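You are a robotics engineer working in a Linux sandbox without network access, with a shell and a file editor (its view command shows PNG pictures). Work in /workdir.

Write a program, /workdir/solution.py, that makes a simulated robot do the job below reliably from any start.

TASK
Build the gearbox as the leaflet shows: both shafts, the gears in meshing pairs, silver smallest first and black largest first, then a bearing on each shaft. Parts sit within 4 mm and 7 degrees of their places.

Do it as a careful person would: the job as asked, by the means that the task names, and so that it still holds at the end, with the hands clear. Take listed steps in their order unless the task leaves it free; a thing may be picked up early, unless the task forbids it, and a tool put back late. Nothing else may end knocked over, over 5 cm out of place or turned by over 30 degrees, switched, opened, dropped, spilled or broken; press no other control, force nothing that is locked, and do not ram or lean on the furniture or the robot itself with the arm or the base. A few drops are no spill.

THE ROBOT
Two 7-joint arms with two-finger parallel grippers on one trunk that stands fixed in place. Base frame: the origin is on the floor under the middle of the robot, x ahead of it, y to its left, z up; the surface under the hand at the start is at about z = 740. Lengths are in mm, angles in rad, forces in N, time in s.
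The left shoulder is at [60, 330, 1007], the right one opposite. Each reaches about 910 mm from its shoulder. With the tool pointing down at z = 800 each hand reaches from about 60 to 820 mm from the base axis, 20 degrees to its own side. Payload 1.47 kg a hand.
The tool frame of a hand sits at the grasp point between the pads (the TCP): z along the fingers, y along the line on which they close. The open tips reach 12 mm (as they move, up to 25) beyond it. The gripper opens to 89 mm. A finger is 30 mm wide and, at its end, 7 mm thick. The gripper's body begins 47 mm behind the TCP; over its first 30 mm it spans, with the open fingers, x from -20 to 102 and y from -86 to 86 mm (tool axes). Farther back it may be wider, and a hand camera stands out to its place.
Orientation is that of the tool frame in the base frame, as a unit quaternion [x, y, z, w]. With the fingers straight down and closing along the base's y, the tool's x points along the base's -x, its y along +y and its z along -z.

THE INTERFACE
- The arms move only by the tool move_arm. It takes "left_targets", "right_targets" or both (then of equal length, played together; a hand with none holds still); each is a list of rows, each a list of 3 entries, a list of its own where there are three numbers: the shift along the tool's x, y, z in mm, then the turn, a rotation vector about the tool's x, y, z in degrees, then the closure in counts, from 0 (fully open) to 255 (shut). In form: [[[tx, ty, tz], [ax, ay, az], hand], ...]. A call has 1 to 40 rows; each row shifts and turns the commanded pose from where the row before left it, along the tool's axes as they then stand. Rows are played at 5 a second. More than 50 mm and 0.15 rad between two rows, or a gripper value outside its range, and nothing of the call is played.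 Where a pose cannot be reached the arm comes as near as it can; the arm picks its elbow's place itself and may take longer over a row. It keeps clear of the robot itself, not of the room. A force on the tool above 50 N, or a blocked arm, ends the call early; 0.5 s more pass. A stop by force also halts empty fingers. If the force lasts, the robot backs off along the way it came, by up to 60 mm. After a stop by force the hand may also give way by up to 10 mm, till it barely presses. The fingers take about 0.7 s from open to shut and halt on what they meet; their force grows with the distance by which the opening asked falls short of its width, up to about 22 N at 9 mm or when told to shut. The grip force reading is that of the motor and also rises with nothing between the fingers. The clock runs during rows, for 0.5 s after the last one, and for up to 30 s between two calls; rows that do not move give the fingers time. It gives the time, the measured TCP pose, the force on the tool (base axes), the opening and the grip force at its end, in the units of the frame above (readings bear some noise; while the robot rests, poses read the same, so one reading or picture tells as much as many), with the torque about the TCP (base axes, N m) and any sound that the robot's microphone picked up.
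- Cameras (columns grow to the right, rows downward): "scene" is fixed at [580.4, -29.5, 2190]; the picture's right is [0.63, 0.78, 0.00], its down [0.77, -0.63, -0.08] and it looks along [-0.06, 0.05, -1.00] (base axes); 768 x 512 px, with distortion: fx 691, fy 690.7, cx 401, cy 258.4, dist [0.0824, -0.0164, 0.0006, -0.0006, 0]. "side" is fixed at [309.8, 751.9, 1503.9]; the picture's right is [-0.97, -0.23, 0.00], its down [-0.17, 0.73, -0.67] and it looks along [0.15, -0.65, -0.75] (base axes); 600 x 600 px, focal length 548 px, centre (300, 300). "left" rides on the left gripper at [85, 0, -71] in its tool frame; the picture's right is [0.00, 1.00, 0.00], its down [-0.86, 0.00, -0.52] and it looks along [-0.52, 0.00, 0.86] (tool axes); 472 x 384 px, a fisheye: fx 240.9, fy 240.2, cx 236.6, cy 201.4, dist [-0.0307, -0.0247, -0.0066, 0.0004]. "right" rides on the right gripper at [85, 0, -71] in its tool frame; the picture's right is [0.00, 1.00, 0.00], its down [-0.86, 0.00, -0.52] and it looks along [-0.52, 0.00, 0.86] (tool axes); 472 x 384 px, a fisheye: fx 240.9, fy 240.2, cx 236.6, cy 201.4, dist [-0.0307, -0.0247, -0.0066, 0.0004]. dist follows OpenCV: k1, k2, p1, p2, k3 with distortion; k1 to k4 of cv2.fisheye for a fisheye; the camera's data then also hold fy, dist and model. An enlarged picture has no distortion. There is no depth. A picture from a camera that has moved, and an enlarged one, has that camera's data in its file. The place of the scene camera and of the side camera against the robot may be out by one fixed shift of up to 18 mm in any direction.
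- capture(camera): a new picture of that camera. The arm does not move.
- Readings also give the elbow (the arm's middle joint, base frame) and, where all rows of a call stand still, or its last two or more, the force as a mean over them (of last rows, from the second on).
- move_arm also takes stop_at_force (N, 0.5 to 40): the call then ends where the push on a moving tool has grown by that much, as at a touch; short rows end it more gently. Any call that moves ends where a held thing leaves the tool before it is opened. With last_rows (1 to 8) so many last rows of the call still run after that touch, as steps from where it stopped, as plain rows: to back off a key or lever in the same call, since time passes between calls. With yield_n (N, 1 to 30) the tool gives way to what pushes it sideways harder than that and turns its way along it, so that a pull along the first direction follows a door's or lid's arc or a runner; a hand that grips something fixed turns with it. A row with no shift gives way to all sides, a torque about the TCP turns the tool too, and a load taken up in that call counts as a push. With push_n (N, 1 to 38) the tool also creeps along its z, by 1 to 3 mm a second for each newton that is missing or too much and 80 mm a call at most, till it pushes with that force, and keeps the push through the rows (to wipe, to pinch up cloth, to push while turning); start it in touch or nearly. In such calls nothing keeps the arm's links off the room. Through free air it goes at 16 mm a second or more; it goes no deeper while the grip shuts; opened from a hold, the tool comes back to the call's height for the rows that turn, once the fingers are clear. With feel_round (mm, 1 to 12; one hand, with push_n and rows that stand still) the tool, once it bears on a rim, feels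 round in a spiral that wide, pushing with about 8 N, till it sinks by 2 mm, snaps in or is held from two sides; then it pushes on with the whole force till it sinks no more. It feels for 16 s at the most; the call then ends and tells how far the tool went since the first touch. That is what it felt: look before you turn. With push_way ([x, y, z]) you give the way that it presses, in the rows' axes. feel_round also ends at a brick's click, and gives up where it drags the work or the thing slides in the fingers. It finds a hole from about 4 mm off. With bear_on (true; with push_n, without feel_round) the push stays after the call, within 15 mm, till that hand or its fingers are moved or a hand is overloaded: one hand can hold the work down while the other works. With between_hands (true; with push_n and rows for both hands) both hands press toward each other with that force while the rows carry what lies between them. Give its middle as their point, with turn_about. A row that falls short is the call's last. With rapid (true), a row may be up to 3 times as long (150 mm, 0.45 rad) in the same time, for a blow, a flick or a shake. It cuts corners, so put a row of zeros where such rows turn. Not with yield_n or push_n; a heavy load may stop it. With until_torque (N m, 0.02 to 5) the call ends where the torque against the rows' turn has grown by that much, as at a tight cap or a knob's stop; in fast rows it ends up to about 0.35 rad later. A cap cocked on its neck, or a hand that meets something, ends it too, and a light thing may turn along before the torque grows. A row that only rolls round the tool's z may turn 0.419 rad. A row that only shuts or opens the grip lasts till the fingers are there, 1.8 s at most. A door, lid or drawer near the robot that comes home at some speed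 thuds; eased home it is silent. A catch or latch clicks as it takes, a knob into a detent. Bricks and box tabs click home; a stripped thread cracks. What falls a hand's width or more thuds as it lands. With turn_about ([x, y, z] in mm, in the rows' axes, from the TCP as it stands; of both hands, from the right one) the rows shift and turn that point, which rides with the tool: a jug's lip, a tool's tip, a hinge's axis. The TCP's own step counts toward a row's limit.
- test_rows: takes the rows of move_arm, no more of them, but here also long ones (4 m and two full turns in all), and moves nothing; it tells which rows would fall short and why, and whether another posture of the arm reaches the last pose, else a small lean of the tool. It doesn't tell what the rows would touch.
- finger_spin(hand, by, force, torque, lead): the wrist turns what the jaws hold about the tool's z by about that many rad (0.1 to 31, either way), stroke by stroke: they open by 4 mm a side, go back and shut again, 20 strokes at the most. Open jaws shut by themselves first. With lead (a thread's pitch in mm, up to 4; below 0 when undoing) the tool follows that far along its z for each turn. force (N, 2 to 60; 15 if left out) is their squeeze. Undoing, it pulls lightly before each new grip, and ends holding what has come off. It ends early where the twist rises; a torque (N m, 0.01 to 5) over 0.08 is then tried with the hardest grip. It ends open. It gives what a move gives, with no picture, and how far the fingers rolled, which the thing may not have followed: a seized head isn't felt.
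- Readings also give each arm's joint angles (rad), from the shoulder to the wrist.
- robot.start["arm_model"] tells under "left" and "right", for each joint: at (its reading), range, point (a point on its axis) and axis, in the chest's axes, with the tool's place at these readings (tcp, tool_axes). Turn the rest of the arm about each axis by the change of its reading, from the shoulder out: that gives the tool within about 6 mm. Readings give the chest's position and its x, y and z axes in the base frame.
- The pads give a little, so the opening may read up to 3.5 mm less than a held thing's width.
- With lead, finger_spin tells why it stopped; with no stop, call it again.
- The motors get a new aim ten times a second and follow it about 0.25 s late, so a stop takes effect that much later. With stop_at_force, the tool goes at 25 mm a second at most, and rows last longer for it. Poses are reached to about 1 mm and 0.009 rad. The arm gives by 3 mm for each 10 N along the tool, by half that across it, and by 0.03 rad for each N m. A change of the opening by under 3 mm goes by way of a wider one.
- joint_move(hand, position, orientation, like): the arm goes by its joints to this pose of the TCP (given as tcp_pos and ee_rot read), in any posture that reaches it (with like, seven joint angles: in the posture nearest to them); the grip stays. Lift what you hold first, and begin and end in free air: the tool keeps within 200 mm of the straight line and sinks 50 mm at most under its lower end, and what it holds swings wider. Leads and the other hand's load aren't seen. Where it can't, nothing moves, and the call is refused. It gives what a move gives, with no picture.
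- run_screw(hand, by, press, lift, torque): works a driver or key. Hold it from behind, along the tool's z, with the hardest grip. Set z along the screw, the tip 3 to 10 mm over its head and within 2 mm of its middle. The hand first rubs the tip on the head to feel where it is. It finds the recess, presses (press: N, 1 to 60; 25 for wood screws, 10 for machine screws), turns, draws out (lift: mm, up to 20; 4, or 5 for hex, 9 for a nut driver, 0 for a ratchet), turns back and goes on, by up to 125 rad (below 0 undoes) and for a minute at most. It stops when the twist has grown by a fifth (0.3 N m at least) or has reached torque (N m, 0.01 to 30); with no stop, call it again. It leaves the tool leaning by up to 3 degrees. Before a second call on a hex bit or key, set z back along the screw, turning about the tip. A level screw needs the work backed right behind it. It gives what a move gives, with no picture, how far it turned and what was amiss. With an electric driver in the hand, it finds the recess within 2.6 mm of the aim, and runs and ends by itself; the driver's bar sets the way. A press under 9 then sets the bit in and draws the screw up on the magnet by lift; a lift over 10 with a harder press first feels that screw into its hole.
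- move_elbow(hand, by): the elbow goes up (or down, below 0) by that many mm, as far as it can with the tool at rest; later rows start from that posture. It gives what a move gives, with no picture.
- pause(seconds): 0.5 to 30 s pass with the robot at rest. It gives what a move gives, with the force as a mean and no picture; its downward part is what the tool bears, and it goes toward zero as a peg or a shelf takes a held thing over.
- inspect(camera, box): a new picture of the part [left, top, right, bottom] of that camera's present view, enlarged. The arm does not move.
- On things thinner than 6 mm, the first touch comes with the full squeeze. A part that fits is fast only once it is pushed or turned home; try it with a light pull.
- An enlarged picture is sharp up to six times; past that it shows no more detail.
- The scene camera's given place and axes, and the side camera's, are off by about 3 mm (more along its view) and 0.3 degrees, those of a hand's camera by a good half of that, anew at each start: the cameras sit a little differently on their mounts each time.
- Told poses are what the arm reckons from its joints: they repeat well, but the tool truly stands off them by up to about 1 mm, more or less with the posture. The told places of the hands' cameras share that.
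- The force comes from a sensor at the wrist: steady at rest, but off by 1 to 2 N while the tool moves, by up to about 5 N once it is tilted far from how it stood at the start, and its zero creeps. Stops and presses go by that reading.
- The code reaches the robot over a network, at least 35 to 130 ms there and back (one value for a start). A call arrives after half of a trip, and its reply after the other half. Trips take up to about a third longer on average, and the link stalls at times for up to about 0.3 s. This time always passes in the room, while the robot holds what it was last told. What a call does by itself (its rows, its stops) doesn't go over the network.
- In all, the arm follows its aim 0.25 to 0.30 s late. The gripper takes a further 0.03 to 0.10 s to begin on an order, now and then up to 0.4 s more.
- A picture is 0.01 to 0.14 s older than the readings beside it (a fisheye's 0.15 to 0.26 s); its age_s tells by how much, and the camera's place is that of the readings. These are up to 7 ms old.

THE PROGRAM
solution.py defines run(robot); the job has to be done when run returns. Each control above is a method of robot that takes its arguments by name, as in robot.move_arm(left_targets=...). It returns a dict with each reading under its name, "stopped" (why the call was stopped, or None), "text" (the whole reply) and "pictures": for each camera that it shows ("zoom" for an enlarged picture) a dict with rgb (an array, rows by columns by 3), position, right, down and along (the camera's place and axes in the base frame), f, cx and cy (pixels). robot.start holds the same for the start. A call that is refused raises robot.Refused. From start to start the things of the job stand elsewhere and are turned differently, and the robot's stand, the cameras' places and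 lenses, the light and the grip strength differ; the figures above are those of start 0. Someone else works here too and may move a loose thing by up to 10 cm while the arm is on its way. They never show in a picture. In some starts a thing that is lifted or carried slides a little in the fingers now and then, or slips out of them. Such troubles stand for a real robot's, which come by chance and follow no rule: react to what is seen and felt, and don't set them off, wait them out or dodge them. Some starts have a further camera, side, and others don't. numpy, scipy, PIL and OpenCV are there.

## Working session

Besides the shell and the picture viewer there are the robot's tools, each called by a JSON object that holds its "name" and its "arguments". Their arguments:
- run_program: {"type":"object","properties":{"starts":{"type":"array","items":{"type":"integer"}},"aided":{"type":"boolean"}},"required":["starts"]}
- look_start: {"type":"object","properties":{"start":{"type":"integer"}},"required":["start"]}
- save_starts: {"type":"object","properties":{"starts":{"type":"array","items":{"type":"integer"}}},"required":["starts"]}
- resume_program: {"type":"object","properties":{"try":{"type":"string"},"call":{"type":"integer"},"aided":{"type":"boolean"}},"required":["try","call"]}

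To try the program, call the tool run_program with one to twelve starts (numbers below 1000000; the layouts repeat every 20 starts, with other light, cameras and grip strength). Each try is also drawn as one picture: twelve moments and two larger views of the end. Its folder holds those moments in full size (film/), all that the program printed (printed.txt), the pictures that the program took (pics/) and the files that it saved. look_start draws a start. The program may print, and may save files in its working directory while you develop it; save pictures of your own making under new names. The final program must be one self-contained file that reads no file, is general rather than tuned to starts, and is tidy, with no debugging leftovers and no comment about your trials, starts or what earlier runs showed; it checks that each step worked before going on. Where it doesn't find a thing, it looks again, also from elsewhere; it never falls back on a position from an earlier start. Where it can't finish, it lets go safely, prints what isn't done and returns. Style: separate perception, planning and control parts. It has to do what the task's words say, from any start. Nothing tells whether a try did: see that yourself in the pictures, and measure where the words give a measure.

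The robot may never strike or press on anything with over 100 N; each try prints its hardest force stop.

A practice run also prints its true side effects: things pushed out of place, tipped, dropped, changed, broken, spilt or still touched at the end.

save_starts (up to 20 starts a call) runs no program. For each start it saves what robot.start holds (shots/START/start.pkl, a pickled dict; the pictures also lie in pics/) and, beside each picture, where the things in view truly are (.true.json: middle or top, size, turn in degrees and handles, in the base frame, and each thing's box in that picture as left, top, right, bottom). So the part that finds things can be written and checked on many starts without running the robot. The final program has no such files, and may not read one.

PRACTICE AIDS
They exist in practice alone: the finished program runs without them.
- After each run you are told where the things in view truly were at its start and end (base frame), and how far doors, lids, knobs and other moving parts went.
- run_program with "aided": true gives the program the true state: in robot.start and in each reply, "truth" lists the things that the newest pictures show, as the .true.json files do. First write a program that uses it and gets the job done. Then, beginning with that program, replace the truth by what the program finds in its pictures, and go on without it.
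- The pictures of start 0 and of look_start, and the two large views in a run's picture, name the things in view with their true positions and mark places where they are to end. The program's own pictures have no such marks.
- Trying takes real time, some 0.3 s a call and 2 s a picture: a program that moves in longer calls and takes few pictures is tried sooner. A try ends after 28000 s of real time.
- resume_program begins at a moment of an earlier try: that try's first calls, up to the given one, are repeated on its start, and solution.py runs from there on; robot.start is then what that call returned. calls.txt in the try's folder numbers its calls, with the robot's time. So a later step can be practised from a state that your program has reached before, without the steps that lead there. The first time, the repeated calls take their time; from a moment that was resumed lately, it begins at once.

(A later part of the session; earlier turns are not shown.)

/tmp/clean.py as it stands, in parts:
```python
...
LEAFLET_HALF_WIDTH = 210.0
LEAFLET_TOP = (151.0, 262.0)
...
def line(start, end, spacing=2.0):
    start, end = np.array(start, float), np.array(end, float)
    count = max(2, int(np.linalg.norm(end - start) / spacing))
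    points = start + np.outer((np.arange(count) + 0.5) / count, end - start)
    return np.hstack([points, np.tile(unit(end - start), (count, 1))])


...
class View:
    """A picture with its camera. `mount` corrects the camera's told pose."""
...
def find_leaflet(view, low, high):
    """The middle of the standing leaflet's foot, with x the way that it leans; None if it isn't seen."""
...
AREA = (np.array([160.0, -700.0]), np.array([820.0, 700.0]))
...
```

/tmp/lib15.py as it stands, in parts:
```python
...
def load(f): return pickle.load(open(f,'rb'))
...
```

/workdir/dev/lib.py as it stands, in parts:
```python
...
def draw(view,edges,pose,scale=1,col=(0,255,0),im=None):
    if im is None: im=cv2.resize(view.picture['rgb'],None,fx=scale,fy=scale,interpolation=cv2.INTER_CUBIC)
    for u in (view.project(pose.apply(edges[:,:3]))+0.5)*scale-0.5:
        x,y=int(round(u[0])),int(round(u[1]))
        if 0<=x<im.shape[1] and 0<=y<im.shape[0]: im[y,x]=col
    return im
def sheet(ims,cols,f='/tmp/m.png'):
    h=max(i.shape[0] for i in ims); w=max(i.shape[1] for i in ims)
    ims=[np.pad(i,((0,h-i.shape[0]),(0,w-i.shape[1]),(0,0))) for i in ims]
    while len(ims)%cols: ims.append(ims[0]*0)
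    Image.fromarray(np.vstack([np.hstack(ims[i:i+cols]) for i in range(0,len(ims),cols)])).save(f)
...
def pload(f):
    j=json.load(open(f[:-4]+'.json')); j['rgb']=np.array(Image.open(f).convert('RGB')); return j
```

{"name": "run_program", "arguments": {"starts": [10,11,12,13,14,15], "aided": true}}

```text
start 10: the program ran to its end; ended at 970 s after 532 calls; force stops 0; side effects: none; picture: runs/016_start10/film.png
truly, at the start (base frame, mm): crankcase half middle [362.0, -87.0, 768.0], turned 33.0 degrees; main shaft middle [478.0, 187.0, 805.0], turned -90.0 degrees; smallest silver gear middle [326.0, 216.0, 756.0], turned 41.0 degrees; small silver gear middle [235.0, 129.0, 747.0], turned -11.0 degrees; large silver gear middle [446.0, 245.0, 750.0], turned -153.0 degrees; largest silver gear middle [469.0, 109.0, 756.0], turned -82.0 degrees; ball bearing middle [549.0, 15.0, 745.0], turned -127.0 degrees; lay shaft middle [478.0, -407.0, 800.0], turned -90.0 degrees; largest black gear middle [306.0, -391.0, 756.0], turned 76.0 degrees; large black gear middle [325.0, -542.0, 747.0], turned 109.0 degrees; small black gear middle [400.0, -270.0, 753.0], turned 129.0 degrees; smallest black gear middle [310.0, -309.0, 756.0], turned 43.0 degrees; ball bearing middle [562.0, -275.0, 745.0], turned -40.0 degrees; gearbox leaflet middle [693.0, 26.0, 873.0], turned -90.0 degrees; main shaft board middle [390.0, 145.0, 755.0], turned -90.0 degrees; lay shaft board middle [390.0, -365.0, 755.0], turned -90.0 degrees
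truly, at the end (base frame, mm): crankcase half middle [362.0, -87.0, 768.0], turned 33.0 degrees; main shaft middle [381.0, -75.0, 810.0], turned 28.0 degrees; smallest silver gear middle [381.0, -76.0, 786.0], turned -11.0 degrees; small silver gear middle [381.0, -75.0, 800.0], turned -150.0 degrees; large silver gear middle [381.0, -75.0, 814.0], turned 165.0 degrees; largest silver gear middle [381.0, -75.0, 828.0], turned -104.0 degrees; ball bearing middle [381.0, -75.0, 840.0], turned -83.0 degrees; lay shaft middle [414.0, -54.0, 805.0], turned -47.0 degrees; largest black gear middle [415.0, -54.0, 786.0], turned 67.0 degrees; large black gear middle [414.0, -54.0, 800.0], turned 102.0 degrees; small black gear middle [415.0, -54.0, 814.0], turned -104.0 degrees; smallest black gear middle [415.0, -54.0, 828.0], turned -11.0 degrees; ball bearing middle [415.0, -54.0, 840.0], turned 82.0 degrees; fallen leaf middle [320.0, 480.0, 742.0], turned 153.0 degrees; fallen leaf middle [255.0, 392.0, 742.0], turned -125.0 degrees; lay shaft board middle [390.0, -365.0, 755.0], turned -90.0 degrees
truly, parts that move: choke knob slides from 0 (shut) to 13 (open) mm: 0 at the start, 0 to 0 on the way, 0 at the end; idle screw turns from 0 (shut) to 540 (open) degrees: 180 at the start, 180 to 180 on the way, 180 at the end; throttle lever turns from 0 (shut) to 75 (open) degrees: -0 at the start, -0 to -0 on the way, -0 at the end
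lay shaft on the lay seat: the lay shaft slipped out of the fingers
lay shaft on the lay seat: the fingers met something on the way to the lay shaft
lay shaft on the lay seat: the fingers met something on the way to the lay shaft
lay shaft on the lay seat: the lay shaft has to be laid down and gripped anew
small silver gear on the main seat: the small silver gear slipped out of the fingers
large silver gear on the main seat: the large silver gear slipped out of the fingers
ball bearing on the main seat: the ball bearing slipped out of the fingers
ball bearing on the main seat: the ball bearing slipped out of the fingers
The gearbox is built.

start 11: the program ran to its end; ended at 633 s after 430 calls; force stops 0; side effects: none; picture: runs/016_start11/film.png
truly, at the start (base frame, mm): crankcase half middle [569.0, -148.0, 768.0], turned -81.0 degrees; main shaft middle [578.0, 137.0, 805.0], turned -90.0 degrees; smallest silver gear middle [526.0, 273.0, 747.0], turned -90.0 degrees; small silver gear middle [467.0, 185.0, 754.0], turned 123.0 degrees; large silver gear middle [423.0, -208.0, 747.0], turned 7.0 degrees; largest silver gear middle [382.0, 131.0, 756.0], turned -128.0 degrees; ball bearing middle [628.0, 108.0, 751.0], turned -42.0 degrees; lay shaft middle [583.0, -449.0, 800.0], turned -94.0 degrees; largest black gear middle [407.0, -340.0, 756.0], turned -44.0 degrees; large black gear middle [366.0, -118.0, 747.0], turned -23.0 degrees; small black gear middle [498.0, -551.0, 747.0], turned -172.0 degrees; smallest black gear middle [546.0, -401.0, 756.0], turned -1.0 degrees; ball bearing middle [584.0, -533.0, 745.0], turned -16.0 degrees; main shaft board middle [490.0, 95.0, 755.0], turned -90.0 degrees; pebble middle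 [612.0, 247.0, 742.0], turned -40.0 degrees; sweet wrapper middle [633.0, 259.0, 740.0], its own corners [[611.0, 256.0, 740.0], [649.0, 245.0, 740.0], [655.0, 262.0, 740.0], [617.0, 274.0, 740.0]], 100% lying open
truly, at the end (base frame, mm): crankcase half middle [569.0, -148.0, 768.0], turned -81.0 degrees; main shaft middle [572.0, -170.0, 810.0], turned 125.0 degrees; smallest silver gear middle [483.0, 69.0, 756.0], turned -177.0 degrees; small silver gear middle [466.0, 186.0, 754.0], turned 123.0 degrees; large silver gear middle [423.0, -208.0, 747.0], turned 7.0 degrees; largest silver gear middle [381.0, 131.0, 756.0], turned -126.0 degrees; ball bearing middle [628.0, 108.0, 751.0], turned -42.0 degrees; lay shaft middle [578.0, -210.0, 805.0], turned 121.0 degrees; largest black gear middle [407.0, -340.0, 756.0], turned -44.0 degrees; large black gear middle [366.0, -118.0, 747.0], turned -23.0 degrees; small black gear middle [498.0, -551.0, 747.0], turned -172.0 degrees; smallest black gear middle [546.0, -401.0, 756.0], turned -1.0 degrees; ball bearing middle [584.0, -533.0, 745.0], turned -16.0 degrees; fallen leaf middle [420.0, 430.0, 742.0], turned 153.0 degrees; fallen leaf middle [355.0, 342.0, 742.0], turned -125.0 degrees
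truly, parts that move: choke knob slides from 0 (shut) to 13 (open) mm: 0 at the start, 0 to 0 on the way, 0 at the end; idle screw turns from 0 (shut) to 540 (open) degrees: 180 at the start, 180 to 180 on the way, 180 at the end
main shaft on the main seat: no fitting pose is in the left arm's reach
main shaft on the main seat: the main shaft slipped out of the fingers
smallest silver gear on the main seat: no fitting pose is in the left arm's reach
smallest silver gear on the main seat: the smallest silver gear slipped out of the fingers
smallest silver gear on the main seat: no fitting pose is in the left arm's reach
smallest silver gear on the main seat: the smallest silver gear slipped out of the fingers
smallest silver gear on the main seat: no fitting pose is in the left arm's reach
smallest silver gear on the main seat: no fitting pose is in the left arm's reach
smallest silver gear on the main seat: no fitting pose is in the left arm's reach
smallest silver gear on the main seat: no fitting pose is in the left arm's reach
smallest silver gear on the main seat: the smallest silver gear slipped out of the fingers
smallest silver gear on the main seat: no fitting pose is in the left arm's reach
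smallest silver gear on the main seat: no fitting pose is in the left arm's reach
smallest silver gear on the main seat: no fitting pose is in the left arm's reach
Stopped: the smallest silver gear could not be fitted
Not done: smallest silver gear on the main seat, largest black gear on the lay seat, small silver gear on the main seat, large black gear on the lay seat, large silver gear on the main seat, small black gear on the lay seat, largest silver gear on the main seat, smallest black gear on the lay seat, ball bearing on the main seat, ball bearing on the lay seat

start 12: the program ran to its end; ended at 1110 s after 580 calls; force stops 0; side effects: none; picture: runs/016_start12/film.png
truly, at the start (base frame, mm): crankcase half middle [510.0, -60.0, 768.0], turned -90.0 degrees; main shaft middle [578.0, 237.0, 805.0], turned -90.0 degrees; smallest silver gear middle [371.0, 150.0, 756.0], turned -115.0 degrees; small silver gear middle [354.0, -42.0, 747.0], turned 89.0 degrees; large silver gear middle [473.0, 167.0, 756.0], turned -148.0 degrees; largest silver gear middle [497.0, 356.0, 747.0], turned -71.0 degrees; ball bearing middle [632.0, 26.0, 745.0], turned -73.0 degrees; lay shaft middle [578.0, -357.0, 800.0], turned -90.0 degrees; largest black gear middle [511.0, -349.0, 756.0], turned 61.0 degrees; large black gear middle [379.0, -169.0, 747.0], turned -48.0 degrees; small black gear middle [513.0, -461.0, 747.0], turned 120.0 degrees; smallest black gear middle [336.0, -323.0, 747.0], turned -176.0 degrees; ball bearing middle [661.0, -234.0, 745.0], turned -111.0 degrees; lay shaft board middle [490.0, -315.0, 755.0], turned -90.0 degrees; main shaft board middle [490.0, 195.0, 755.0], turned -90.0 degrees; pebble middle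 [612.0, 347.0, 742.0], turned -40.0 degrees
truly, at the end (base frame, mm): crankcase half middle [510.0, -60.0, 768.0], turned -90.0 degrees; main shaft middle [510.0, -82.0, 810.0], turned 74.0 degrees; smallest silver gear middle [510.0, -82.0, 786.0], turned 91.0 degrees; small silver gear middle [510.0, -82.0, 800.0], turned -111.0 degrees; large silver gear middle [510.0, -82.0, 814.0], turned -62.0 degrees; largest silver gear middle [510.0, -82.0, 828.0], turned -68.0 degrees; ball bearing middle [510.0, -122.0, 840.0], turned 49.0 degrees; lay shaft middle [510.0, -122.0, 805.0], turned 65.0 degrees; largest black gear middle [510.0, -122.0, 786.0], turned 63.0 degrees; large black gear middle [510.0, -122.0, 800.0], turned -174.0 degrees; small black gear middle [510.0, -122.0, 814.0], turned 142.0 degrees; smallest black gear middle [510.0, -122.0, 828.0], turned 93.0 degrees; ball bearing middle [510.0, -82.0, 840.0], turned 98.0 degrees; fallen leaf middle [420.0, 530.0, 742.0], turned 153.0 degrees; fallen leaf middle [355.0, 442.0, 742.0], turned -125.0 degrees
truly, parts that move: choke knob slides from 0 (shut) to 13 (open) mm: 0 at the start, 0 to 0 on the way, 0 at the end
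main shaft on the main seat: the main shaft slipped out of the fingers
main shaft on the main seat: the main shaft has to be laid down and gripped anew
smallest silver gear on the main seat: the smallest silver gear slipped out of the fingers
smallest silver gear on the main seat: the fingers have no room at the smallest silver gear
largest black gear on the lay seat: the largest black gear does not lie as it was seen
largest black gear on the lay seat: the largest black gear slipped out of the fingers
ball bearing on the main seat: the ball bearing slipped out of the fingers
The gearbox is built.

start 13: the program ran to its end; ended at 670 s after 362 calls; force stops 0; side effects: none; picture: runs/016_start13/film.png
truly, at the start (base frame, mm): crankcase half middle [559.0, -18.0, 768.0], turned 93.0 degrees; main shaft middle [628.0, 287.0, 805.0], turned -90.0 degrees; smallest silver gear middle [525.0, 170.0, 756.0], turned 18.0 degrees; small silver gear middle [383.0, 270.0, 747.0], turned 32.0 degrees; large silver gear middle [438.0, -25.0, 747.0], turned -10.0 degrees; largest silver gear middle [531.0, 287.0, 756.0], turned -109.0 degrees; ball bearing middle [670.0, 164.0, 752.0], turned 55.0 degrees; lay shaft middle [645.0, -319.0, 800.0], turned -91.0 degrees; largest black gear middle [433.0, -100.0, 747.0], turned -103.0 degrees; large black gear middle [564.0, -229.0, 756.0], turned -68.0 degrees; small black gear middle [542.0, -436.0, 747.0], turned -93.0 degrees; smallest black gear middle [422.0, -378.0, 747.0], turned 53.0 degrees; ball bearing middle [704.0, -144.0, 745.0], turned 101.0 degrees; main shaft board middle [540.0, 245.0, 755.0], turned -90.0 degrees; lay shaft board middle [558.0, -275.0, 755.0], turned -91.0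 degrees; fallen leaf middle [405.0, 492.0, 742.0], turned -125.0 degrees
truly, at the end (base frame, mm): crankcase half middle [559.0, -18.0, 768.0], turned 93.0 degrees; main shaft middle [558.0, 4.0, 810.0], turned 179.0 degrees; smallest silver gear middle [557.0, 4.0, 786.0], turned 11.0 degrees; small silver gear middle [588.0, 9.0, 783.0], turned -120.0 degrees; large silver gear middle [438.0, -25.0, 747.0], turned -10.0 degrees; largest silver gear middle [531.0, 287.0, 756.0], turned -109.0 degrees; ball bearing middle [670.0, 164.0, 752.0], turned 55.0 degrees; lay shaft middle [556.0, 44.0, 805.0], turned -99.0 degrees; largest black gear middle [556.0, 44.0, 786.0], turned -15.0 degrees; large black gear middle [564.0, -229.0, 756.0], turned -68.0 degrees; small black gear middle [542.0, -436.0, 747.0], turned -93.0 degrees; smallest black gear middle [422.0, -378.0, 747.0], turned 53.0 degrees; ball bearing middle [704.0, -144.0, 745.0], turned 101.0 degrees; fallen leaf middle [405.0, 492.0, 742.0], turned -125.0 degrees; fallen leaf middle [470.0, 580.0, 742.0], turned 153.0 degrees
truly, parts that move: choke knob slides from 0 (shut) to 13 (open) mm: 0 at the start, 0 to 0 on the way, 0 at the end
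lay shaft on the lay seat: the lay shaft slipped out of the fingers
small silver gear on the main seat: the small silver gear slipped out of the fingers
small silver gear on the main seat: the fingers have no room at the small silver gear
small silver gear on the main seat: the fingers have no room at the small silver gear
small silver gear on the main seat: the fingers have no room at the small silver gear
small silver gear on the main seat: the fingers have no room at the small silver gear
small silver gear on the main seat: the fingers have no room at the small silver gear
small silver gear on the main seat: the fingers have no room at the small silver gear
small silver gear on the main seat: the fingers have no room at the small silver gear
small silver gear on the main seat: the fingers have no room at the small silver gear
small silver gear on the main seat: the fingers have no room at the small silver gear
small silver gear on the main seat: the fingers have no room at the small silver gear
small silver gear on the main seat: the fingers have no room at the small silver gear
Stopped: the small silver gear could not be fitted
Not done: small silver gear on the main seat, large black gear on the lay seat, large silver gear on the main seat, small black gear on the lay seat, largest silver gear on the main seat, smallest black gear on the lay seat, ball bearing on the main seat, ball bearing on the lay seat

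start 14: the program ran to its end; ended at 532 s after 247 calls; force stops 0; side effects: none; picture: runs/016_start14/film.png
truly, at the start (base frame, mm): crankcase half middle [467.0, -92.0, 768.0], turned 8.0 degrees; main shaft middle [578.0, 187.0, 805.0], turned -90.0 degrees; smallest silver gear middle [348.0, 140.0, 750.0], turned 172.0 degrees; small silver gear middle [550.0, 244.0, 750.0], turned -92.0 degrees; large silver gear middle [436.0, 98.0, 756.0], turned -165.0 degrees; largest silver gear middle [501.0, 67.0, 756.0], turned 83.0 degrees; ball bearing middle [612.0, 122.0, 754.0], turned 41.0 degrees; lay shaft middle [578.0, -407.0, 800.0], turned -90.0 degrees; largest black gear middle [492.0, -323.0, 756.0], turned -90.0 degrees; large black gear middle [357.0, -235.0, 747.0], turned 68.0 degrees; small black gear middle [439.0, -229.0, 747.0], turned 168.0 degrees; smallest black gear middle [537.0, -500.0, 747.0], turned -7.0 degrees; ball bearing middle [673.0, -384.0, 745.0], turned 76.0 degrees; main shaft board middle [490.0, 145.0, 755.0], turned -90.0 degrees; lay shaft board middle [490.0, -365.0, 755.0], turned -90.0 degrees
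truly, at the end (base frame, mm): crankcase half middle [467.0, -92.0, 768.0], turned 8.0 degrees; main shaft middle [578.0, 187.0, 805.0], turned -90.0 degrees; smallest silver gear middle [348.0, 140.0, 750.0], turned 172.0 degrees; small silver gear middle [550.0, 244.0, 750.0], turned -92.0 degrees; large silver gear middle [436.0, 98.0, 756.0], turned -165.0 degrees; largest silver gear middle [501.0, 67.0, 756.0], turned 83.0 degrees; ball bearing middle [612.0, 122.0, 754.0], turned 41.0 degrees; lay shaft middle [578.0, -407.0, 800.0], turned -90.0 degrees; largest black gear middle [492.0, -323.0, 756.0], turned -90.0 degrees; large black gear middle [357.0, -235.0, 747.0], turned 68.0 degrees; small black gear middle [439.0, -229.0, 747.0], turned 168.0 degrees; smallest black gear middle [537.0, -500.0, 747.0], turned -7.0 degrees; ball bearing middle [673.0, -384.0, 745.0], turned 76.0 degrees; fallen leaf middle [420.0, 480.0, 742.0], turned 153.0 degrees; fallen leaf middle [355.0, 392.0, 742.0], turned -125.0 degrees
truly, parts that move: choke knob slides from 0 (shut) to 13 (open) mm: 0 at the start, 0 to 0 on the way, 0 at the end
main shaft on the main seat: the fingers closed to 0 mm, not on the main shaft
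Stopped: the main shaft is not to be found
Not done: main shaft on the main seat, lay shaft on the lay seat, smallest silver gear on the main seat, largest black gear on the lay seat, small silver gear on the main seat, large black gear on the lay seat, large silver gear on the main seat, small black gear on the lay seat, largest silver gear on the main seat, smallest black gear on the lay seat, ball bearing on the main seat, ball bearing on the lay seat

start 15: the program ran to its end; ended at 694 s after 432 calls; force stops 0; side effects: none; picture: runs/016_start15/film.png
truly, at the start (base frame, mm): crankcase half middle [422.0, -58.0, 768.0], turned 122.0 degrees; main shaft middle [478.0, 237.0, 805.0], turned -90.0 degrees; smallest silver gear middle [365.0, 348.0, 747.0], turned 120.0 degrees; small silver gear middle [421.0, 266.0, 756.0], turned -86.0 degrees; large silver gear middle [233.0, 97.0, 747.0], turned -42.0 degrees; largest silver gear middle [311.0, 227.0, 756.0], turned 70.0 degrees; ball bearing middle [550.0, 183.0, 745.0], turned 87.0 degrees; lay shaft middle [478.0, -357.0, 800.0], turned -90.0 degrees; largest black gear middle [312.0, -482.0, 747.0], turned -58.0 degrees; large black gear middle [250.0, -84.0, 747.0], turned -177.0 degrees; small black gear middle [324.0, -243.0, 756.0], turned -81.0 degrees; smallest black gear middle [430.0, -431.0, 747.0], turned -137.0 degrees; ball bearing middle [491.0, -243.0, 754.0], turned -24.0 degrees; lay shaft board middle [390.0, -315.0, 755.0], turned -90.0 degrees; main shaft board middle [390.0, 195.0, 755.0], turned -90.0 degrees; oily cotton waste middle [667.0, -334.0, 756.0]
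truly, at the end (base frame, mm): crankcase half middle [422.0, -58.0, 768.0], turned 122.0 degrees; main shaft middle [410.0, -39.0, 810.0], turned 159.0 degrees; smallest silver gear middle [410.0, -39.0, 786.0], turned 128.0 degrees; small silver gear middle [410.0, -39.0, 800.0], turned -79.0 degrees; large silver gear middle [410.0, -40.0, 814.0], turned -93.0 degrees; largest silver gear middle [410.0, -39.0, 828.0], turned 69.0 degrees; ball bearing middle [410.0, -39.0, 840.0], turned -160.0 degrees; lay shaft middle [389.0, -6.0, 805.0], turned 100.0 degrees; largest black gear middle [388.0, -5.0, 786.0], turned 54.0 degrees; large black gear middle [388.0, -6.0, 800.0], turned -50.0 degrees; small black gear middle [389.0, -5.0, 814.0], turned -43.0 degrees; smallest black gear middle [388.0, -6.0, 828.0], turned -102.0 degrees; ball bearing middle [389.0, -6.0, 840.0], turned 13.0 degrees; fallen leaf middle [320.0, 530.0, 742.0], turned 153.0 degrees; fallen leaf middle [255.0, 442.0, 742.0], turned -125.0 degrees
truly, parts that move: choke knob slides from 0 (shut) to 13 (open) mm: 0 at the start, 0 to 0 on the way, 0 at the end
main shaft on the main seat: the main shaft slipped out of the fingers
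largest black gear on the lay seat: the largest black gear slipped out of the fingers
small black gear on the lay seat: the small black gear slipped out of the fingers
The gearbox is built.
```

```bash
cd /workdir; cut -c1-260 runs/016_start14/log.txt | grep -v "can_follow" | head -60
```

```text
  play l t4 n17 <[ 200.  630. 1030.] tilt 0.0 yaw -75.0> err [-0.6  0.1 -0.1]/0.2 j7 -1.86 el 1225 F [ 0.  0. -0.] op 88.9 
  play r t8 n15 <[ 200. -630. 1030.] tilt 0.0 yaw 90.0> err [-0.2  0.4  0.6]/0.1 j7 -1.87 el 1151 F [ 0. -0.  0.] op 88.9 
  play l t16 n21 <[464.05 -86.7  930.  ] tilt 0.0 yaw -60.0> err [ 0.05  0.2  -0.2 ]/0.3 j7 -0.15 el 1255 F [ 0.  0. -0.] op 88.9 
  look_wide v001
  play l t20 n15 <[464.05 -86.7  930.  ] tilt 0.0 yaw 30.0> err [0.55 0.6  0.  ]/0.1 j7 1.35 el 1255 F [0. 0. 0.] op 88.9 
  look_wide v002
  play l t26 n26 <[464.05 -86.7  930.  ] tilt 0.0 yaw -150.0> err [ 0.05 -0.2  -0.1 ]/0.3 j7 -1.65 el 1249 F [ 0. -0. -0.] op 88.9 
  look_wide v003
  calibrate_camera <[ 1.04  1.4  -1.44] tilt 0.1 yaw 0.0><[487.72 -89.44 776.  ] tilt 0.0 yaw 7.8>
  find_changes []
  parts_on [<ball bearing [ 672.67 -381.75  754.  ] tilt 0.0 yaw 68.8 sc 0.99>, <lay shaft [ 576.75 -406.36  771.  ] tilt 0.0 yaw 55.1 sc 0.68>, <large black gear [ 356.9  -234.91  747.  ] tilt 0.0 yaw 8.2 sc 0.65>, <small black gear [ 438.06 -228.94  747.  ] 
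  survey case <[487.72 -89.44 776.  ] tilt 0.0 yaw 7.8> leaflet <[162.82 151.6  740.  ] tilt 0.0 yaw -0.5> shift [ 3.86 -5.47  2.58]
  play l t54 n21 <[ 200.  630. 1030.] tilt 0.0 yaw -75.0> err [1.6 1.1 0.4]/0.1 j7 -2.17 el 1277 F [ 0. -0.  0.] op 88.9 
  play r t58 n17 <[467.91 -92.14 930.  ] tilt 0.0 yaw 105.0> err [ 1.09  0.54 -0.3 ]/0.1 j7 -1.33 el 1296 F [-0.  0.  0.] op 88.9 
  look_wide v004
  play r t62 n15 <[467.91 -92.14 930.  ] tilt 0.0 yaw 15.0> err [-0.11 -0.56 -0.3 ]/0.2 j7 0.24 el 1296 F [0. 0. 0.] op 88.9 
  look_wide v005
  play r t66 n15 <[467.91 -92.14 930.  ] tilt 0.0 yaw -75.0> err [-0.01 -0.66 -0.4 ]/0.3 j7 1.81 el 1296 F [0. 0. 0.] op 88.9 
  look_wide v006
  calibrate_camera <[-0.68  0.01  0.27] tilt 0.1 yaw 0.0><[488.16 -88.44 776.  ] tilt 0.0 yaw 8.0>
  play r t70 n13 <[ 742. -431.  905.] tilt 0.0 yaw -75.0> err [-0.8 -0.6 -0.6]/0.2 j7 0.98 el 1136 F [-0.  0.  0.] op 88.9 
  look_at v007
  parts_on [<ball bearing [ 673.25 -382.82  745.  ] tilt 0.0 yaw -55.1 sc 0.98>, <smallest silver gear [ 758.62 -438.39  752.81] tilt 40.5 yaw -96.1 sc 0.35>]
  examine nothing at <None [ 742. -431.  759.] tilt 0.0 yaw 0.0 sc 0.19>
  examine TRUTH [([578.0, 187.0, 805.0], 0, -90.0)]
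  play r t78 n15 <[ 735. -404.  905.] tilt 0.0 yaw 15.0> err [ 0.7  0.5 -0.6]/0.2 j7 -0.42 el 1163 F [0. 0. 0.] op 88.9 
  look_at v008
  parts_on [<ball bearing [ 673.87 -384.14  745.  ] tilt 0.0 yaw 17.4 sc 0.95>]
  examine nothing at <None [ 735. -404.  759.] tilt 0.0 yaw 0.0 sc 0.18>
  examine TRUTH [([578.0, 187.0, 805.0], 0, -90.0)]
  play r t83 n9 <[ 535.48 -499.49  905.  ] tilt 0.0 yaw 15.0> err [-1.08  0.29  0.1 ]/0.1 j7 -0.64 el 1286 F [0. 0. 0.] op 88.9 
  look_at v009
  parts_on [<smallest black gear [ 537.19 -499.51  747.  ] tilt 0.0 yaw 32.6 sc 0.59>]
  examine nothing at <smallest black gear [ 535.48 -499.49  747.  ] tilt 0.0 yaw 72.4 sc 0.55>
  examine TRUTH [([578.0, 187.0, 805.0], 0, -90.0)]
  play r t88 n8 <[ 491.01 -322.78  905.  ] tilt 0.0 yaw 15.0> err [ 0.89 -0.22  0.1 ]/0.1 j7 -0.24 el 1301 F [0. 0. 0.] op 88.9 
  look_at v010
  parts_on [<largest black gear [ 492.11 -322.84  756.  ] tilt 0.0 yaw 29.9 sc 0.74>, <None [ 444.11 -235.28  762.  ] tilt 0.0 yaw 0.0 sc 0.20>]
  examine nothing at <largest black gear [ 491.01 -322.78  756.  ] tilt 0.0 yaw 16.5 sc 0.61>
  examine TRUTH [([578.0, 187.0, 805.0], 0, -90.0)]
  play r t92 n6 <[ 438.06 -228.94  905.  ] tilt 0.0 yaw 15.0> err [-0.36  0.14  0.3 ]/0.1 j7 -0.01 el 1305 F [0. 0. 0.] op 88.9 
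  look_at v011
  parts_on [<large black gear [ 357.51 -234.94  747.  ] tilt 0.0 yaw 7.9 sc 0.66>, <small black gear [ 438.74 -228.84  747.  ] tilt 0.0 yaw 14.2 sc 0.61>]
  examine nothing at <small black gear [ 438.06 -228.94  747.  ] tilt 0.0 yaw 14.9 sc 0.64>
  examine TRUTH [([578.0, 187.0, 805.0], 0, -90.0)]
  play r t96 n8 <[551.43 -74.   915.  ] tilt 0.0 yaw 15.0> err [ 0.17 -0.6   0.  ]/0.1 j7 0.26 el 1267 F [0. 0. 0.] op 88.9 
  look_at v012
  play r t100 n15 <[ 519.61 -129.12  915.  ] tilt 0.0 yaw -75.0> err [ 0.19  0.22 -0.5 ]/0.2 j7 1.72 el 1287 F [0. 0. 0.] op 88.9 
  look_at v013
  play r t106 n26 <[496.32 -42.18 915.  ] tilt 0.0 yaw 105.0> err [-0.22  0.08 -0.2 ]/0.2 j7 -1.19 el 1280 F [0. 0. 0.] op 88.9 
  look_at v014
  play r t109 n9 <[530.47 -46.68 915.  ] tilt 0.0 yaw 60.0> err [ 0.73 -0.32 -0.3 ]/0.3 j7 -0.47 el 1270 F [ 0.  0. -0.] op 88.9 
  look_at v015
  search_closely main shaft at [507.97 -85.65 791.  ] -> <main shaft [483.75 -94.42 767.97] tilt 39.9 yaw -61.8 sc 0.45>  of [<main shaft [483.75 -94.42 767.97] tilt 39.9 yaw -61.8 sc 0.45>, <main shaft [530.97 -85.3  775.34] tilt 29.9 yaw -8.6 sc 0.33>, <main
  search_closely TRUTH [([578.0, 187.0, 805.0], 0, -90.0)]
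  find <main shaft [483.75 -94.42 767.97] tilt 39.9 yaw -61.8 sc 0.45>
  choose 670 options, best 17.4, took 25.8
  play r t142 n9 <[522.29 -49.95 869.78] tilt 23.9 yaw 49.1> err [-0.99  0.05  0.02]/0.1 j7 -0.20 el 1203 F [-0.  0.  0.] op 28.7 
  approach [<[505.05 -69.85 810.35] tilt 23.9 yaw 49.1>, <main shaft [483.75 -94.42 767.97] tilt 39.9 yaw -61.8 sc 0.45>] w 12+16
  play r t146 n17 <[505.05 -69.85 810.35] tilt 23.9 yaw 49.1> err [ 0.65 -0.05 -0.85]/0.1 j7 -0.19 el 1206 F [0. 0. 0.] op 28.7 
```

```bash
cd /workdir; cut -c1-200 runs/016_start11/log.txt | head -75
```

```text
  play l t4 n17 <[ 200.  630. 1030.] tilt 0.0 yaw -75.0> err [-0.2 -0.1  0. ]/0.1 j7 -2.08 el 1265 F [0. 0. 0.] op 88.8 
  play r t7 n13 <[ 200. -630. 1030.] tilt 0.0 yaw 105.0> err [-0.2  0.2  0.1]/0.2 j7 -2.07 el 1129 F [ 0.  0. -0.] op 88.8 
  play l t15 n23 <[ 572.59 -145.37  930.  ] tilt 0.0 yaw -75.0> err [ 0.81 -0.33 -0.2 ]/0.1 j7 -0.47 el 1107 F [ 0.  0. -0.] op 88.8 
  look_wide v001
  play l t20 n15 <[ 572.59 -145.37  930.  ] tilt 0.0 yaw -165.0> err [0.01 0.17 0.1 ]/0.2 j7 -2.00 el 1110 F [0. 0. 0.] op 88.8 
  look_wide v002
  play l t27 n26 <[ 572.59 -145.37  930.  ] tilt 0.0 yaw 15.0> err [ 0.21  0.17 -0.1 ]/0.1 j7 1.00 el 1114 F [ 0.  0. -0.] op 88.8 
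  look_wide v003
  calibrate_camera <[1.13 0.87 0.92] tilt 0.1 yaw 0.0><[ 571.32 -170.22  776.  ] tilt 0.0 yaw -80.9>
  find_changes []
  parts_on [<ball bearing [ 581.68 -530.45  754.  ] tilt 0.0 yaw 153.6 sc 0.97>, <ball bearing [625.05 106.65 750.72] tilt 22.9 yaw -156.0 sc 0.95>, <large silver gear [ 423.16 -208.63  747.  ] tilt 0
  survey case <[ 571.32 -170.22  776.  ] tilt 0.0 yaw -80.9> leaflet <[688.  -7. 740.] tilt 0.0 yaw 2.5> shift [-4.53 -5.12 -0.3 ]
  play l t52 n10 <[574.73 135.48 925.  ] tilt 0.0 yaw 15.0> err [-0.83  0.12  0.2 ]/0.1 j7 0.59 el 1271 F [-0. -0. -0.] op 88.8 
  look_at v004
  parts_on [<ball bearing [629.95 105.95 750.75] tilt 23.6 yaw 0.2 sc 0.97>, <main shaft [577.29 136.4  771.  ] tilt 0.0 yaw 14.1 sc 0.65>, <None [499.83 183.78 777.  ] tilt 0.0 yaw 0.0 sc 0.21>]
  examine TRUTH [([578.0, 137.0, 805.0], 0, -90.0)]
  find <main shaft [577.29 136.4  771.  ] tilt 0.0 yaw 14.1 sc 0.65>
  choose 455 options, best 16.8, took 16.8
  play l t55 n4 <[577.29 136.4  893.28] tilt 0.0 yaw 14.1> err [-0.09  0.   -0.18]/0.3 j7 0.57 el 1264 F [-0. -0. -0.] op 28.0 
  look_at v005
  choose 459 options, best 11.8, took 11.8
  approach [<[577.17 136.42 828.28] tilt 0.0 yaw 13.4>, <main shaft [577.17 136.42 771.  ] tilt 0.0 yaw 13.4 sc 0.67>] w 12+16
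  play l t60 n17 <[577.17 136.42 828.28] tilt 0.0 yaw 13.4> err [-0.57  0.18 -0.98]/0.3 j7 0.55 el 1250 F [ 0.  0. -0.] op 28.0 
  play l t61 n1 <[577.17 136.42 828.28] tilt 0.0 yaw 13.4> err [-0.47  0.18 -0.78]/0.1 j7 0.55 el 1250 F [0. 0. 0.] op 11.6 
  play l t62 n4 <[577.17 136.42 858.28] tilt 0.0 yaw 13.4> err [-0.37  0.28 -0.28]/0.1 j7 0.56 el 1257 F [ 0. -0. -1.] op 11.6 
  pick <[ 0.53  0.   56.5 ] tilt 0.1 yaw -0.0>
  can_follow NO <[ 571.31 -170.64  832.8 ] tilt 0.1 yaw 89.1>
  can_follow NO <[ 571.17 -170.61  832.8 ] tilt 0.1 yaw 69.1>
  can_follow NO <[ 571.05 -170.53  832.8 ] tilt 0.1 yaw 49.1>
  can_follow NO <[ 571.46 -170.61  832.8 ] tilt 0.1 yaw 109.1>
  can_follow NO <[ 570.96 -170.42  832.8 ] tilt 0.1 yaw 29.1>
  can_follow NO <[ 570.91 -170.28  832.8 ] tilt 0.1 yaw 9.1>
  can_follow NO <[ 570.91 -170.14  832.8 ] tilt 0.1 yaw -10.9>
  can_follow NO <[ 571.74 -170.23  832.8 ] tilt 0.1 yaw 179.1>
  can_follow NO <[ 571.72 -170.08  832.8 ] tilt 0.1 yaw -160.9>
  can_follow NO <[ 571.71 -170.37  832.8 ] tilt 0.1 yaw 159.1>
  can_follow NO <[ 570.96 -170.    832.8 ] tilt 0.1 yaw -30.9>
  can_follow NO <[ 571.65 -169.96  832.8 ] tilt 0.1 yaw -140.9>
  !! choose OutOfReach("no fitting pose is in the left arm's reach")
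  play l t66 n9 <[ 551.32   59.78 1010.  ] tilt 0.0 yaw 15.0> err [ 0.58 -0.28 -0.8 ]/0.3 j7 0.75 el 1273 F [ 0.  0. -1.] op 11.6 
  look_at v006
  play l t69 n13 <[485.85  54.15 864.34] tilt 45.8 yaw 20.0> err [-0.65 -0.15  0.56]/0.2 j7 2.16 el 1287 F [ 0.  0. -1.] op 11.6 
  play l t74 n24 <[485.85  54.15 793.34] tilt 45.8 yaw 20.0> err [ 1.55 -0.05 10.56]/0.1 j7 2.35 el 1266 F [-0.  1.  0.] op 11.6 stopped in row 23 (left hand): changed by as much as was asked; the com
  play l t75 n1 <[487.4  54.1 803.9] tilt 45.8 yaw 20.0> err [-0.9  0.8  0. ]/0.1 j7 2.35 el 1266 F [0. 1. 0.] op 28.0 
  set_down done
  play l t77 n6 <[470.55  47.97 905.  ] tilt 45.8 yaw 20.0> err [-1.15  0.53  0.1 ]/0.1 j7 2.06 el 1295 F [-0.  0.  0.] op 28.0 
  play l t80 n10 <[501.32  59.78 905.  ] tilt 0.0 yaw 15.0> err [ 0.58 -0.38  0.2 ]/0.1 j7 0.81 el 1281 F [ 0.  0. -0.] op 88.0 
  look_at v007
  parts_on []
  examine nothing at <main shaft [501.32  59.78 751.  ] tilt 0.0 yaw 0.0 sc 1.00>
  examine TRUTH [([494.0, 57.0, 758.0], 93, -70.0)]
  play l t85 n6 <[ 501.32   59.78 1010.  ] tilt 0.0 yaw 15.0> err [-0.32  0.92  0.  ]/0.1 j7 0.81 el 1290 F [0. 0. 0.] op 88.0 
  look_at v008
  look_at v009
  look_at v010
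  look_at v011
  parts_on [<ball bearing [626.94 107.48 750.5 ] tilt 21.9 yaw -168.6 sc 0.95>, <largest silver gear [380.79 129.98 756.  ] tilt 0.0 yaw -13.6 sc 0.65>, <None [375.32 -90.22 759.  ] tilt 0.0 yaw 0.0 s
  play l t98 n15 <[489.67 103.25 915.  ] tilt 0.0 yaw 105.0> err [ 0.03 -1.15 -0.3 ]/0.3 j7 2.32 el 1292 F [ 0. -0.  0.] op 88.0 
  look_at v012
  play l t101 n15 <[544.79  71.43 915.  ] tilt 0.0 yaw 15.0> err [-0.09  0.27  0.3 ]/0.2 j7 0.76 el 1270 F [0. 0. 0.] op 88.0 
  look_at v013
  play l t105 n15 <[512.97  16.31 915.  ] tilt 0.0 yaw -75.0> err [ 0.03 -0.11 -0.2 ]/0.4 j7 -0.64 el 1268 F [0. 0. 0.] op 88.0 
  look_at v014
  play l t109 n15 <[457.85  48.13 915.  ] tilt 0.0 yaw -165.0> err [ 0.35 -0.03 -0.1 ]/0.2 j7 -2.22 el 1291 F [ 0.  0. -0.] op 88.0 
  look_at v015
  search_closely main shaft at [501.32  59.78 785.  ] -> <main shaft [525.32  69.16 759.89] tilt 87.9 yaw 160.8 sc 0.53>  of [<main shaft [525.32  69.16 759.89] tilt 87.9 yaw 160.8 sc 0.53>, <main sha
  search_closely TRUTH [([494.0, 57.0, 758.0], 93, -70.0)]
  find <main shaft [525.32  69.16 759.89] tilt 87.9 yaw 160.8 sc 0.53>
  choose 126 options, best 52.9, took 52.9
  play l t147 n34 <[427.08  33.63 825.25] tilt 45.7 yaw 19.9> err [-0.38  0.77  0.05]/0.3 j7 2.36 el 1281 F [0. 0. 0.] op 27.6 
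  approach [<[470.8   49.44 779.82] tilt 45.7 yaw 19.9>, <main shaft [525.32  69.16 759.89] tilt 87.9 yaw 160.8 sc 0.53>] w 12+16
  play l t151 n18 <[470.8   49.44 779.82] tilt 45.7 yaw 19.9> err [ 0.5  -0.04 -0.82]/0.2 j7 2.44 el 1256 F [-0.  0.  1.] op 27.6 
  play l t152 n1 <[470.8   49.44 779.82] tilt 45.7 yaw 19.9> err [ 0.7  -0.24  0.48]/0.3 j7 2.44 el 1256 F [0. 0. 1.] op 11.6 
  play l t153 n4 <[470.8   49.44 791.82] tilt 45.7 yaw 19.9> err [ 0.7  -0.64 -0.82]/0.3 j7 2.40 el 1261 F [-0.  0. -1.] op 11.6 
  play l t155 n4 <[470.8   49.44 821.82] tilt 45.7 yaw 19.9> err [ 0.4  -0.24 -0.12]/0.3 j7 2.32 el 1274 F [-0.  0. -1.] op 11.6 
```

```bash
cd /workdir; ls shots | tr '\n' ' '; ls shots/0 shots/0/pics; python3 - <<'E'
import json,glob,numpy as np
for s in range(20):
    T={}
    for f in glob.glob(f'/workdir/shots/{s}/pics/*.true.json'):
        j=json.load(open(f)); j=j if isinstance(j,list) else j.get('things',j)
        for t in j: T[t['name']+str(np.round(np.array(t['centre'][:2])/10))]=t
    T=list(T.values())
    c=[t for t in T if 'crankcase' in t['name']]
    if not c: print(s,'no case'); continue
    c=c[0]; y=np.radians(c['yaw']); d=np.array([np.cos(y),np.sin(y)]); seats=[np.array(c['centre'][:2])+k*d for k in(22.3,62.3)]
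    L,R=np.array([60,330]),np.array([60,-330])
    lf=[t for t in T if 'leaflet' in t['name']]
    far=max(min(np.linalg.norm(t['centre'][:2]-L),np.linalg.norm(t['centre'][:2]-R)) for t in T if any(w in t['name'] for w in('gear ','bearing',' gear','shaft')) and 'board' not in t['name'] and 'leaflet' not in t['name'])
    print(s,'case',c['centre'][:2],c['yaw'],'L',[int(np.linalg.norm(x-L)) for x in seats],'R',[int(np.linalg.norm(x-R)) for x in seats],'farthest part',int(far),'leaflet',lf and (lf[0]['centre'],lf[0]['yaw']))
E
```

```text
0 1 10 11 12 13 14 15 16 17 18 19 2 3 4 5 6 7 8 9 shots/0:
pics
start.pkl

shots/0/pics:
000_left.json
000_left.png
000_left.true.json
000_right.json
000_right.png
000_right.true.json
000_scene.json
000_scene.png
000_scene.true.json
000_side.json
000_side.png
000_side.true.json
0 case [502.0, 46.0] 96.0 L [511, 488] R [593, 617] farthest part 650 leaflet []
1 case [432.0, -43.0] -86.0 L [543, 575] R [457, 438] farthest part 619 leaflet []
2 case [391.0, -1.0] 99.0 L [450, 419] R [480, 505] farthest part 566 leaflet []
3 case [413.0, 58.0] -93.0 L [458, 483] R [507, 477] farthest part 569 leaflet []
4 case [463.0, -21.0] -89.0 L [549, 578] R [494, 473] farthest part 651 leaflet []
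5 case [410.0, -10.0] -90.0 L [503, 533] R [459, 434] farthest part 542 leaflet ([695.0, 124.0, 873.0], -91.0)
6 case [425.0, -50.0] -94.0 L [542, 570] R [445, 421] farthest part 510 leaflet ([701.0, 96.0, 873.0], -98.0)
7 case [397.0, -54.0] 20.0 L [519, 536] R [456, 494] farthest part 490 leaflet []
8 case [436.0, -174.0] -100.0 L [644, 673] R [395, 377] farthest part 601 leaflet ([752.0, -32.0, 873.0], -85.0)
9 case [521.0, -140.0] -89.0 L [674, 704] R [490, 479] farthest part 595 leaflet []
10 case [362.0, -87.0] 33.0 L [516, 521] R [409, 449] farthest part 581 leaflet ([693.0, 26.0, 873.0], -90.0)
11 case [569.0, -148.0] -81.0 L [716, 748] R [536, 532] farthest part 609 leaflet []
12 case [510.0, -60.0] -90.0 L [610, 638] R [513, 495] farthest part 647 leaflet []
13 case [559.0, -18.0] 93.0 L [594, 572] R [599, 621] farthest part 670 leaflet []
14 case [467.0, -92.0] 8.0 L [599, 624] R [492, 529] farthest part 615 leaflet []
15 case [422.0, -58.0] 122.0 L [508, 469] R [455, 462] farthest part 511 leaflet []
16 case [468.0, 102.0] -87.0 L [479, 503] R [579, 553] farthest part 609 leaflet ([740.0, 251.0, 873.0], -90.0)
17 case [464.0, 33.0] -90.0 L [514, 540] R [528, 503] farthest part 584 leaflet []
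18 case [453.0, -95.0] -92.0 L [594, 624] R [446, 427] farthest part 580 leaflet []
19 case [460.0, -60.0] -90.0 L [574, 603] R [470, 450] farthest part 573 leaflet ([745.0, 92.0, 873.0], -90.0)
```

```bash
cd /workdir; ls runs/016_start14 runs/016_start14/pics | head -30 | tr '\n' ' '; python3 - <<'E'
exec(open('/workdir/dev/lib.py').read())
f=sorted(glob.glob('/workdir/runs/016_start14/pics/*scene*.png')); print(f)
Image.open(f[-1] if len(f)<2 else f[1]).save('/tmp/m.png')
E
```

```text
runs/016_start14: calls.txt film film.png log.txt pics printed.txt solution.py v001.pkl v002.pkl v003.pkl v004.pkl v005.pkl v006.pkl v007.pkl v008.pkl v009.pkl v010.pkl v011.pkl v012.pkl v013.pkl v014.pkl v015.pkl v016.pkl v017.pkl v018.pkl v019.pkl v020.pkl v021.pkl v022.pkl ['/workdir/runs/016_start14/pics/000_scene.png', '/workdir/runs/016_start14/pics/006_scene.png', '/workdir/runs/016_start14/pics/128_scene.png']
```

View /tmp/m.png

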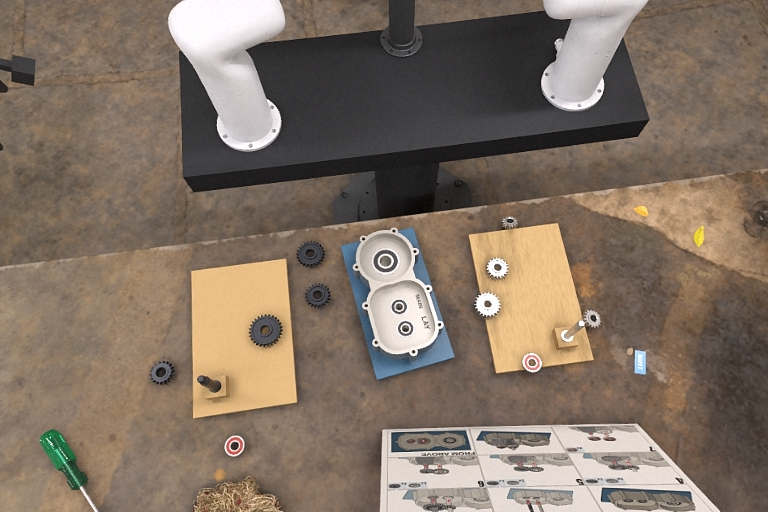

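```bash
cd /workdir; cat > dev/t_leaf.py <<'E'
exec(open('/workdir/dev/lib.py').read())
import re
cv2.setNumThreads(1)
seen={}
for d in sorted(glob.glob('/workdir/runs/01[1-9]_start*')):
    f=sorted(glob.glob(d+'/pics/*_scene.png'))
    if len(f)>1: seen[int(d.split('start')[1])]=f[1]
for s in range(20): seen[1000+s]=f'/workdir/shots/{s}/pics/000_scene.png'
ims=[]
corners=[(x, side * LEAFLET_HALF_WIDTH, z) for x, z, side in ((0.0, 0.0, -1), (0.0, 0.0, 1), (*LEAFLET_TOP, 1), (*LEAFLET_TOP, -1))]
outline=np.vstack([line(corners[index - 1], corners[index], 2.0) for index in range(4)])
for s,f in sorted(seen.items(),key=lambda x:(x[0]%20,x[0])):
    v=View(pload(f)); p=find_leaflet(v,AREA[0],AREA[1]+[200.0,0.0])
    print(s,p and (p.place[:2].round(),round(np.degrees(p.yaw))),end=' | ')
    im=draw(v,outline,p,col=(255,0,255)) if p else v.rgb.copy()
    m=(im==(255,0,255)).all(-1); im[cv2.dilate(m.astype(np.uint8),np.ones((5,5)))>0]=(255,0,255)
    im=cv2.resize(im,None,fx=0.27,fy=0.27,interpolation=cv2.INTER_AREA); cv2.putText(im,str(s),(3,15),0,0.5,(255,255,0),2); ims.append(im)
sheet(ims,8)
E
python3 dev/t_leaf.py
```

```text
40 (array([698., 211.]), -10) | 1000 (array([713., 212.]), -8) | 1 (array([636.,  92.]), 0) | 41 (array([658., 101.]), 0) | 1001 (array([962., 213.]), 0) | 2 (array([654., 119.]), 1) | 22 (array([658., 122.]), 1) | 42 (array([652., 120.]), 1) | 1002 (array([655., 123.]), 0) | 3 (array([592., 199.]), -4) | 43 (array([589., 197.]), -4) | 1003 (array([592., 199.]), -4) | 4 (array([668., 151.]), -4) | 44 (array([654., 140.]), -4) | 1004 (array([668., 151.]), -4) | 5 (array([594., 137.]), 0) | 45 (array([599., 131.]), -2) | 1005 (array([595., 144.]), -2) | 6 (array([590., 110.]), -8) | 46 (array([598., 117.]), -8) | 1006 (array([574., -40.]), -6) | 7 (array([573.,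  59.]), 0) | 27 (array([559.,  54.]), 0) | 47 (array([585.,  49.]), -2) | 1007 (array([574.,  59.]), -2) | 8 (array([646., -62.]), 6) | 48 (array([660., -44.]), 6) | 1008 (array([645., -61.]), 6) | 9 (array([701., -11.]), -2) | 49 (array([697., -22.]), -2) | 1009 (array([701., -11.]), -2) | 10 (array([606.,  32.]), 0) | 1010 (array([605.,  32.]), 0) | 11 (array([692.,  -3.]), 2) | 1011 (array([691.,  -1.]), 2) | 12 (array([699.,  97.]), -6) | 32 (array([706., 102.]), -6) | 1012 (array([700.,  97.]), -6) | 13 (array([746., 170.]), -6) | 33 (array([740., 176.]), -6) | 1013 (array([747., 168.]), -6) | 14 (array([160., 158.]), 0) | 1014 (array([700.,  68.]), -6) | 15 (array([572.,  93.]), 0) | 35 (array([573.,  90.]), 1) | 1015 (array([573.,  93.]), 0) | 36 (array([655., 239.]), 0) | 1016 (array([255.,  59.]), 1) | 37 (array([651., 178.]), -4) | 1017 (array([668., 164.]), -4) | 38 (array([655.,  28.]), 0) | 1018 (array([661.,  36.]), 0) | 1019 (array([633.,  95.]), 0) | 
```

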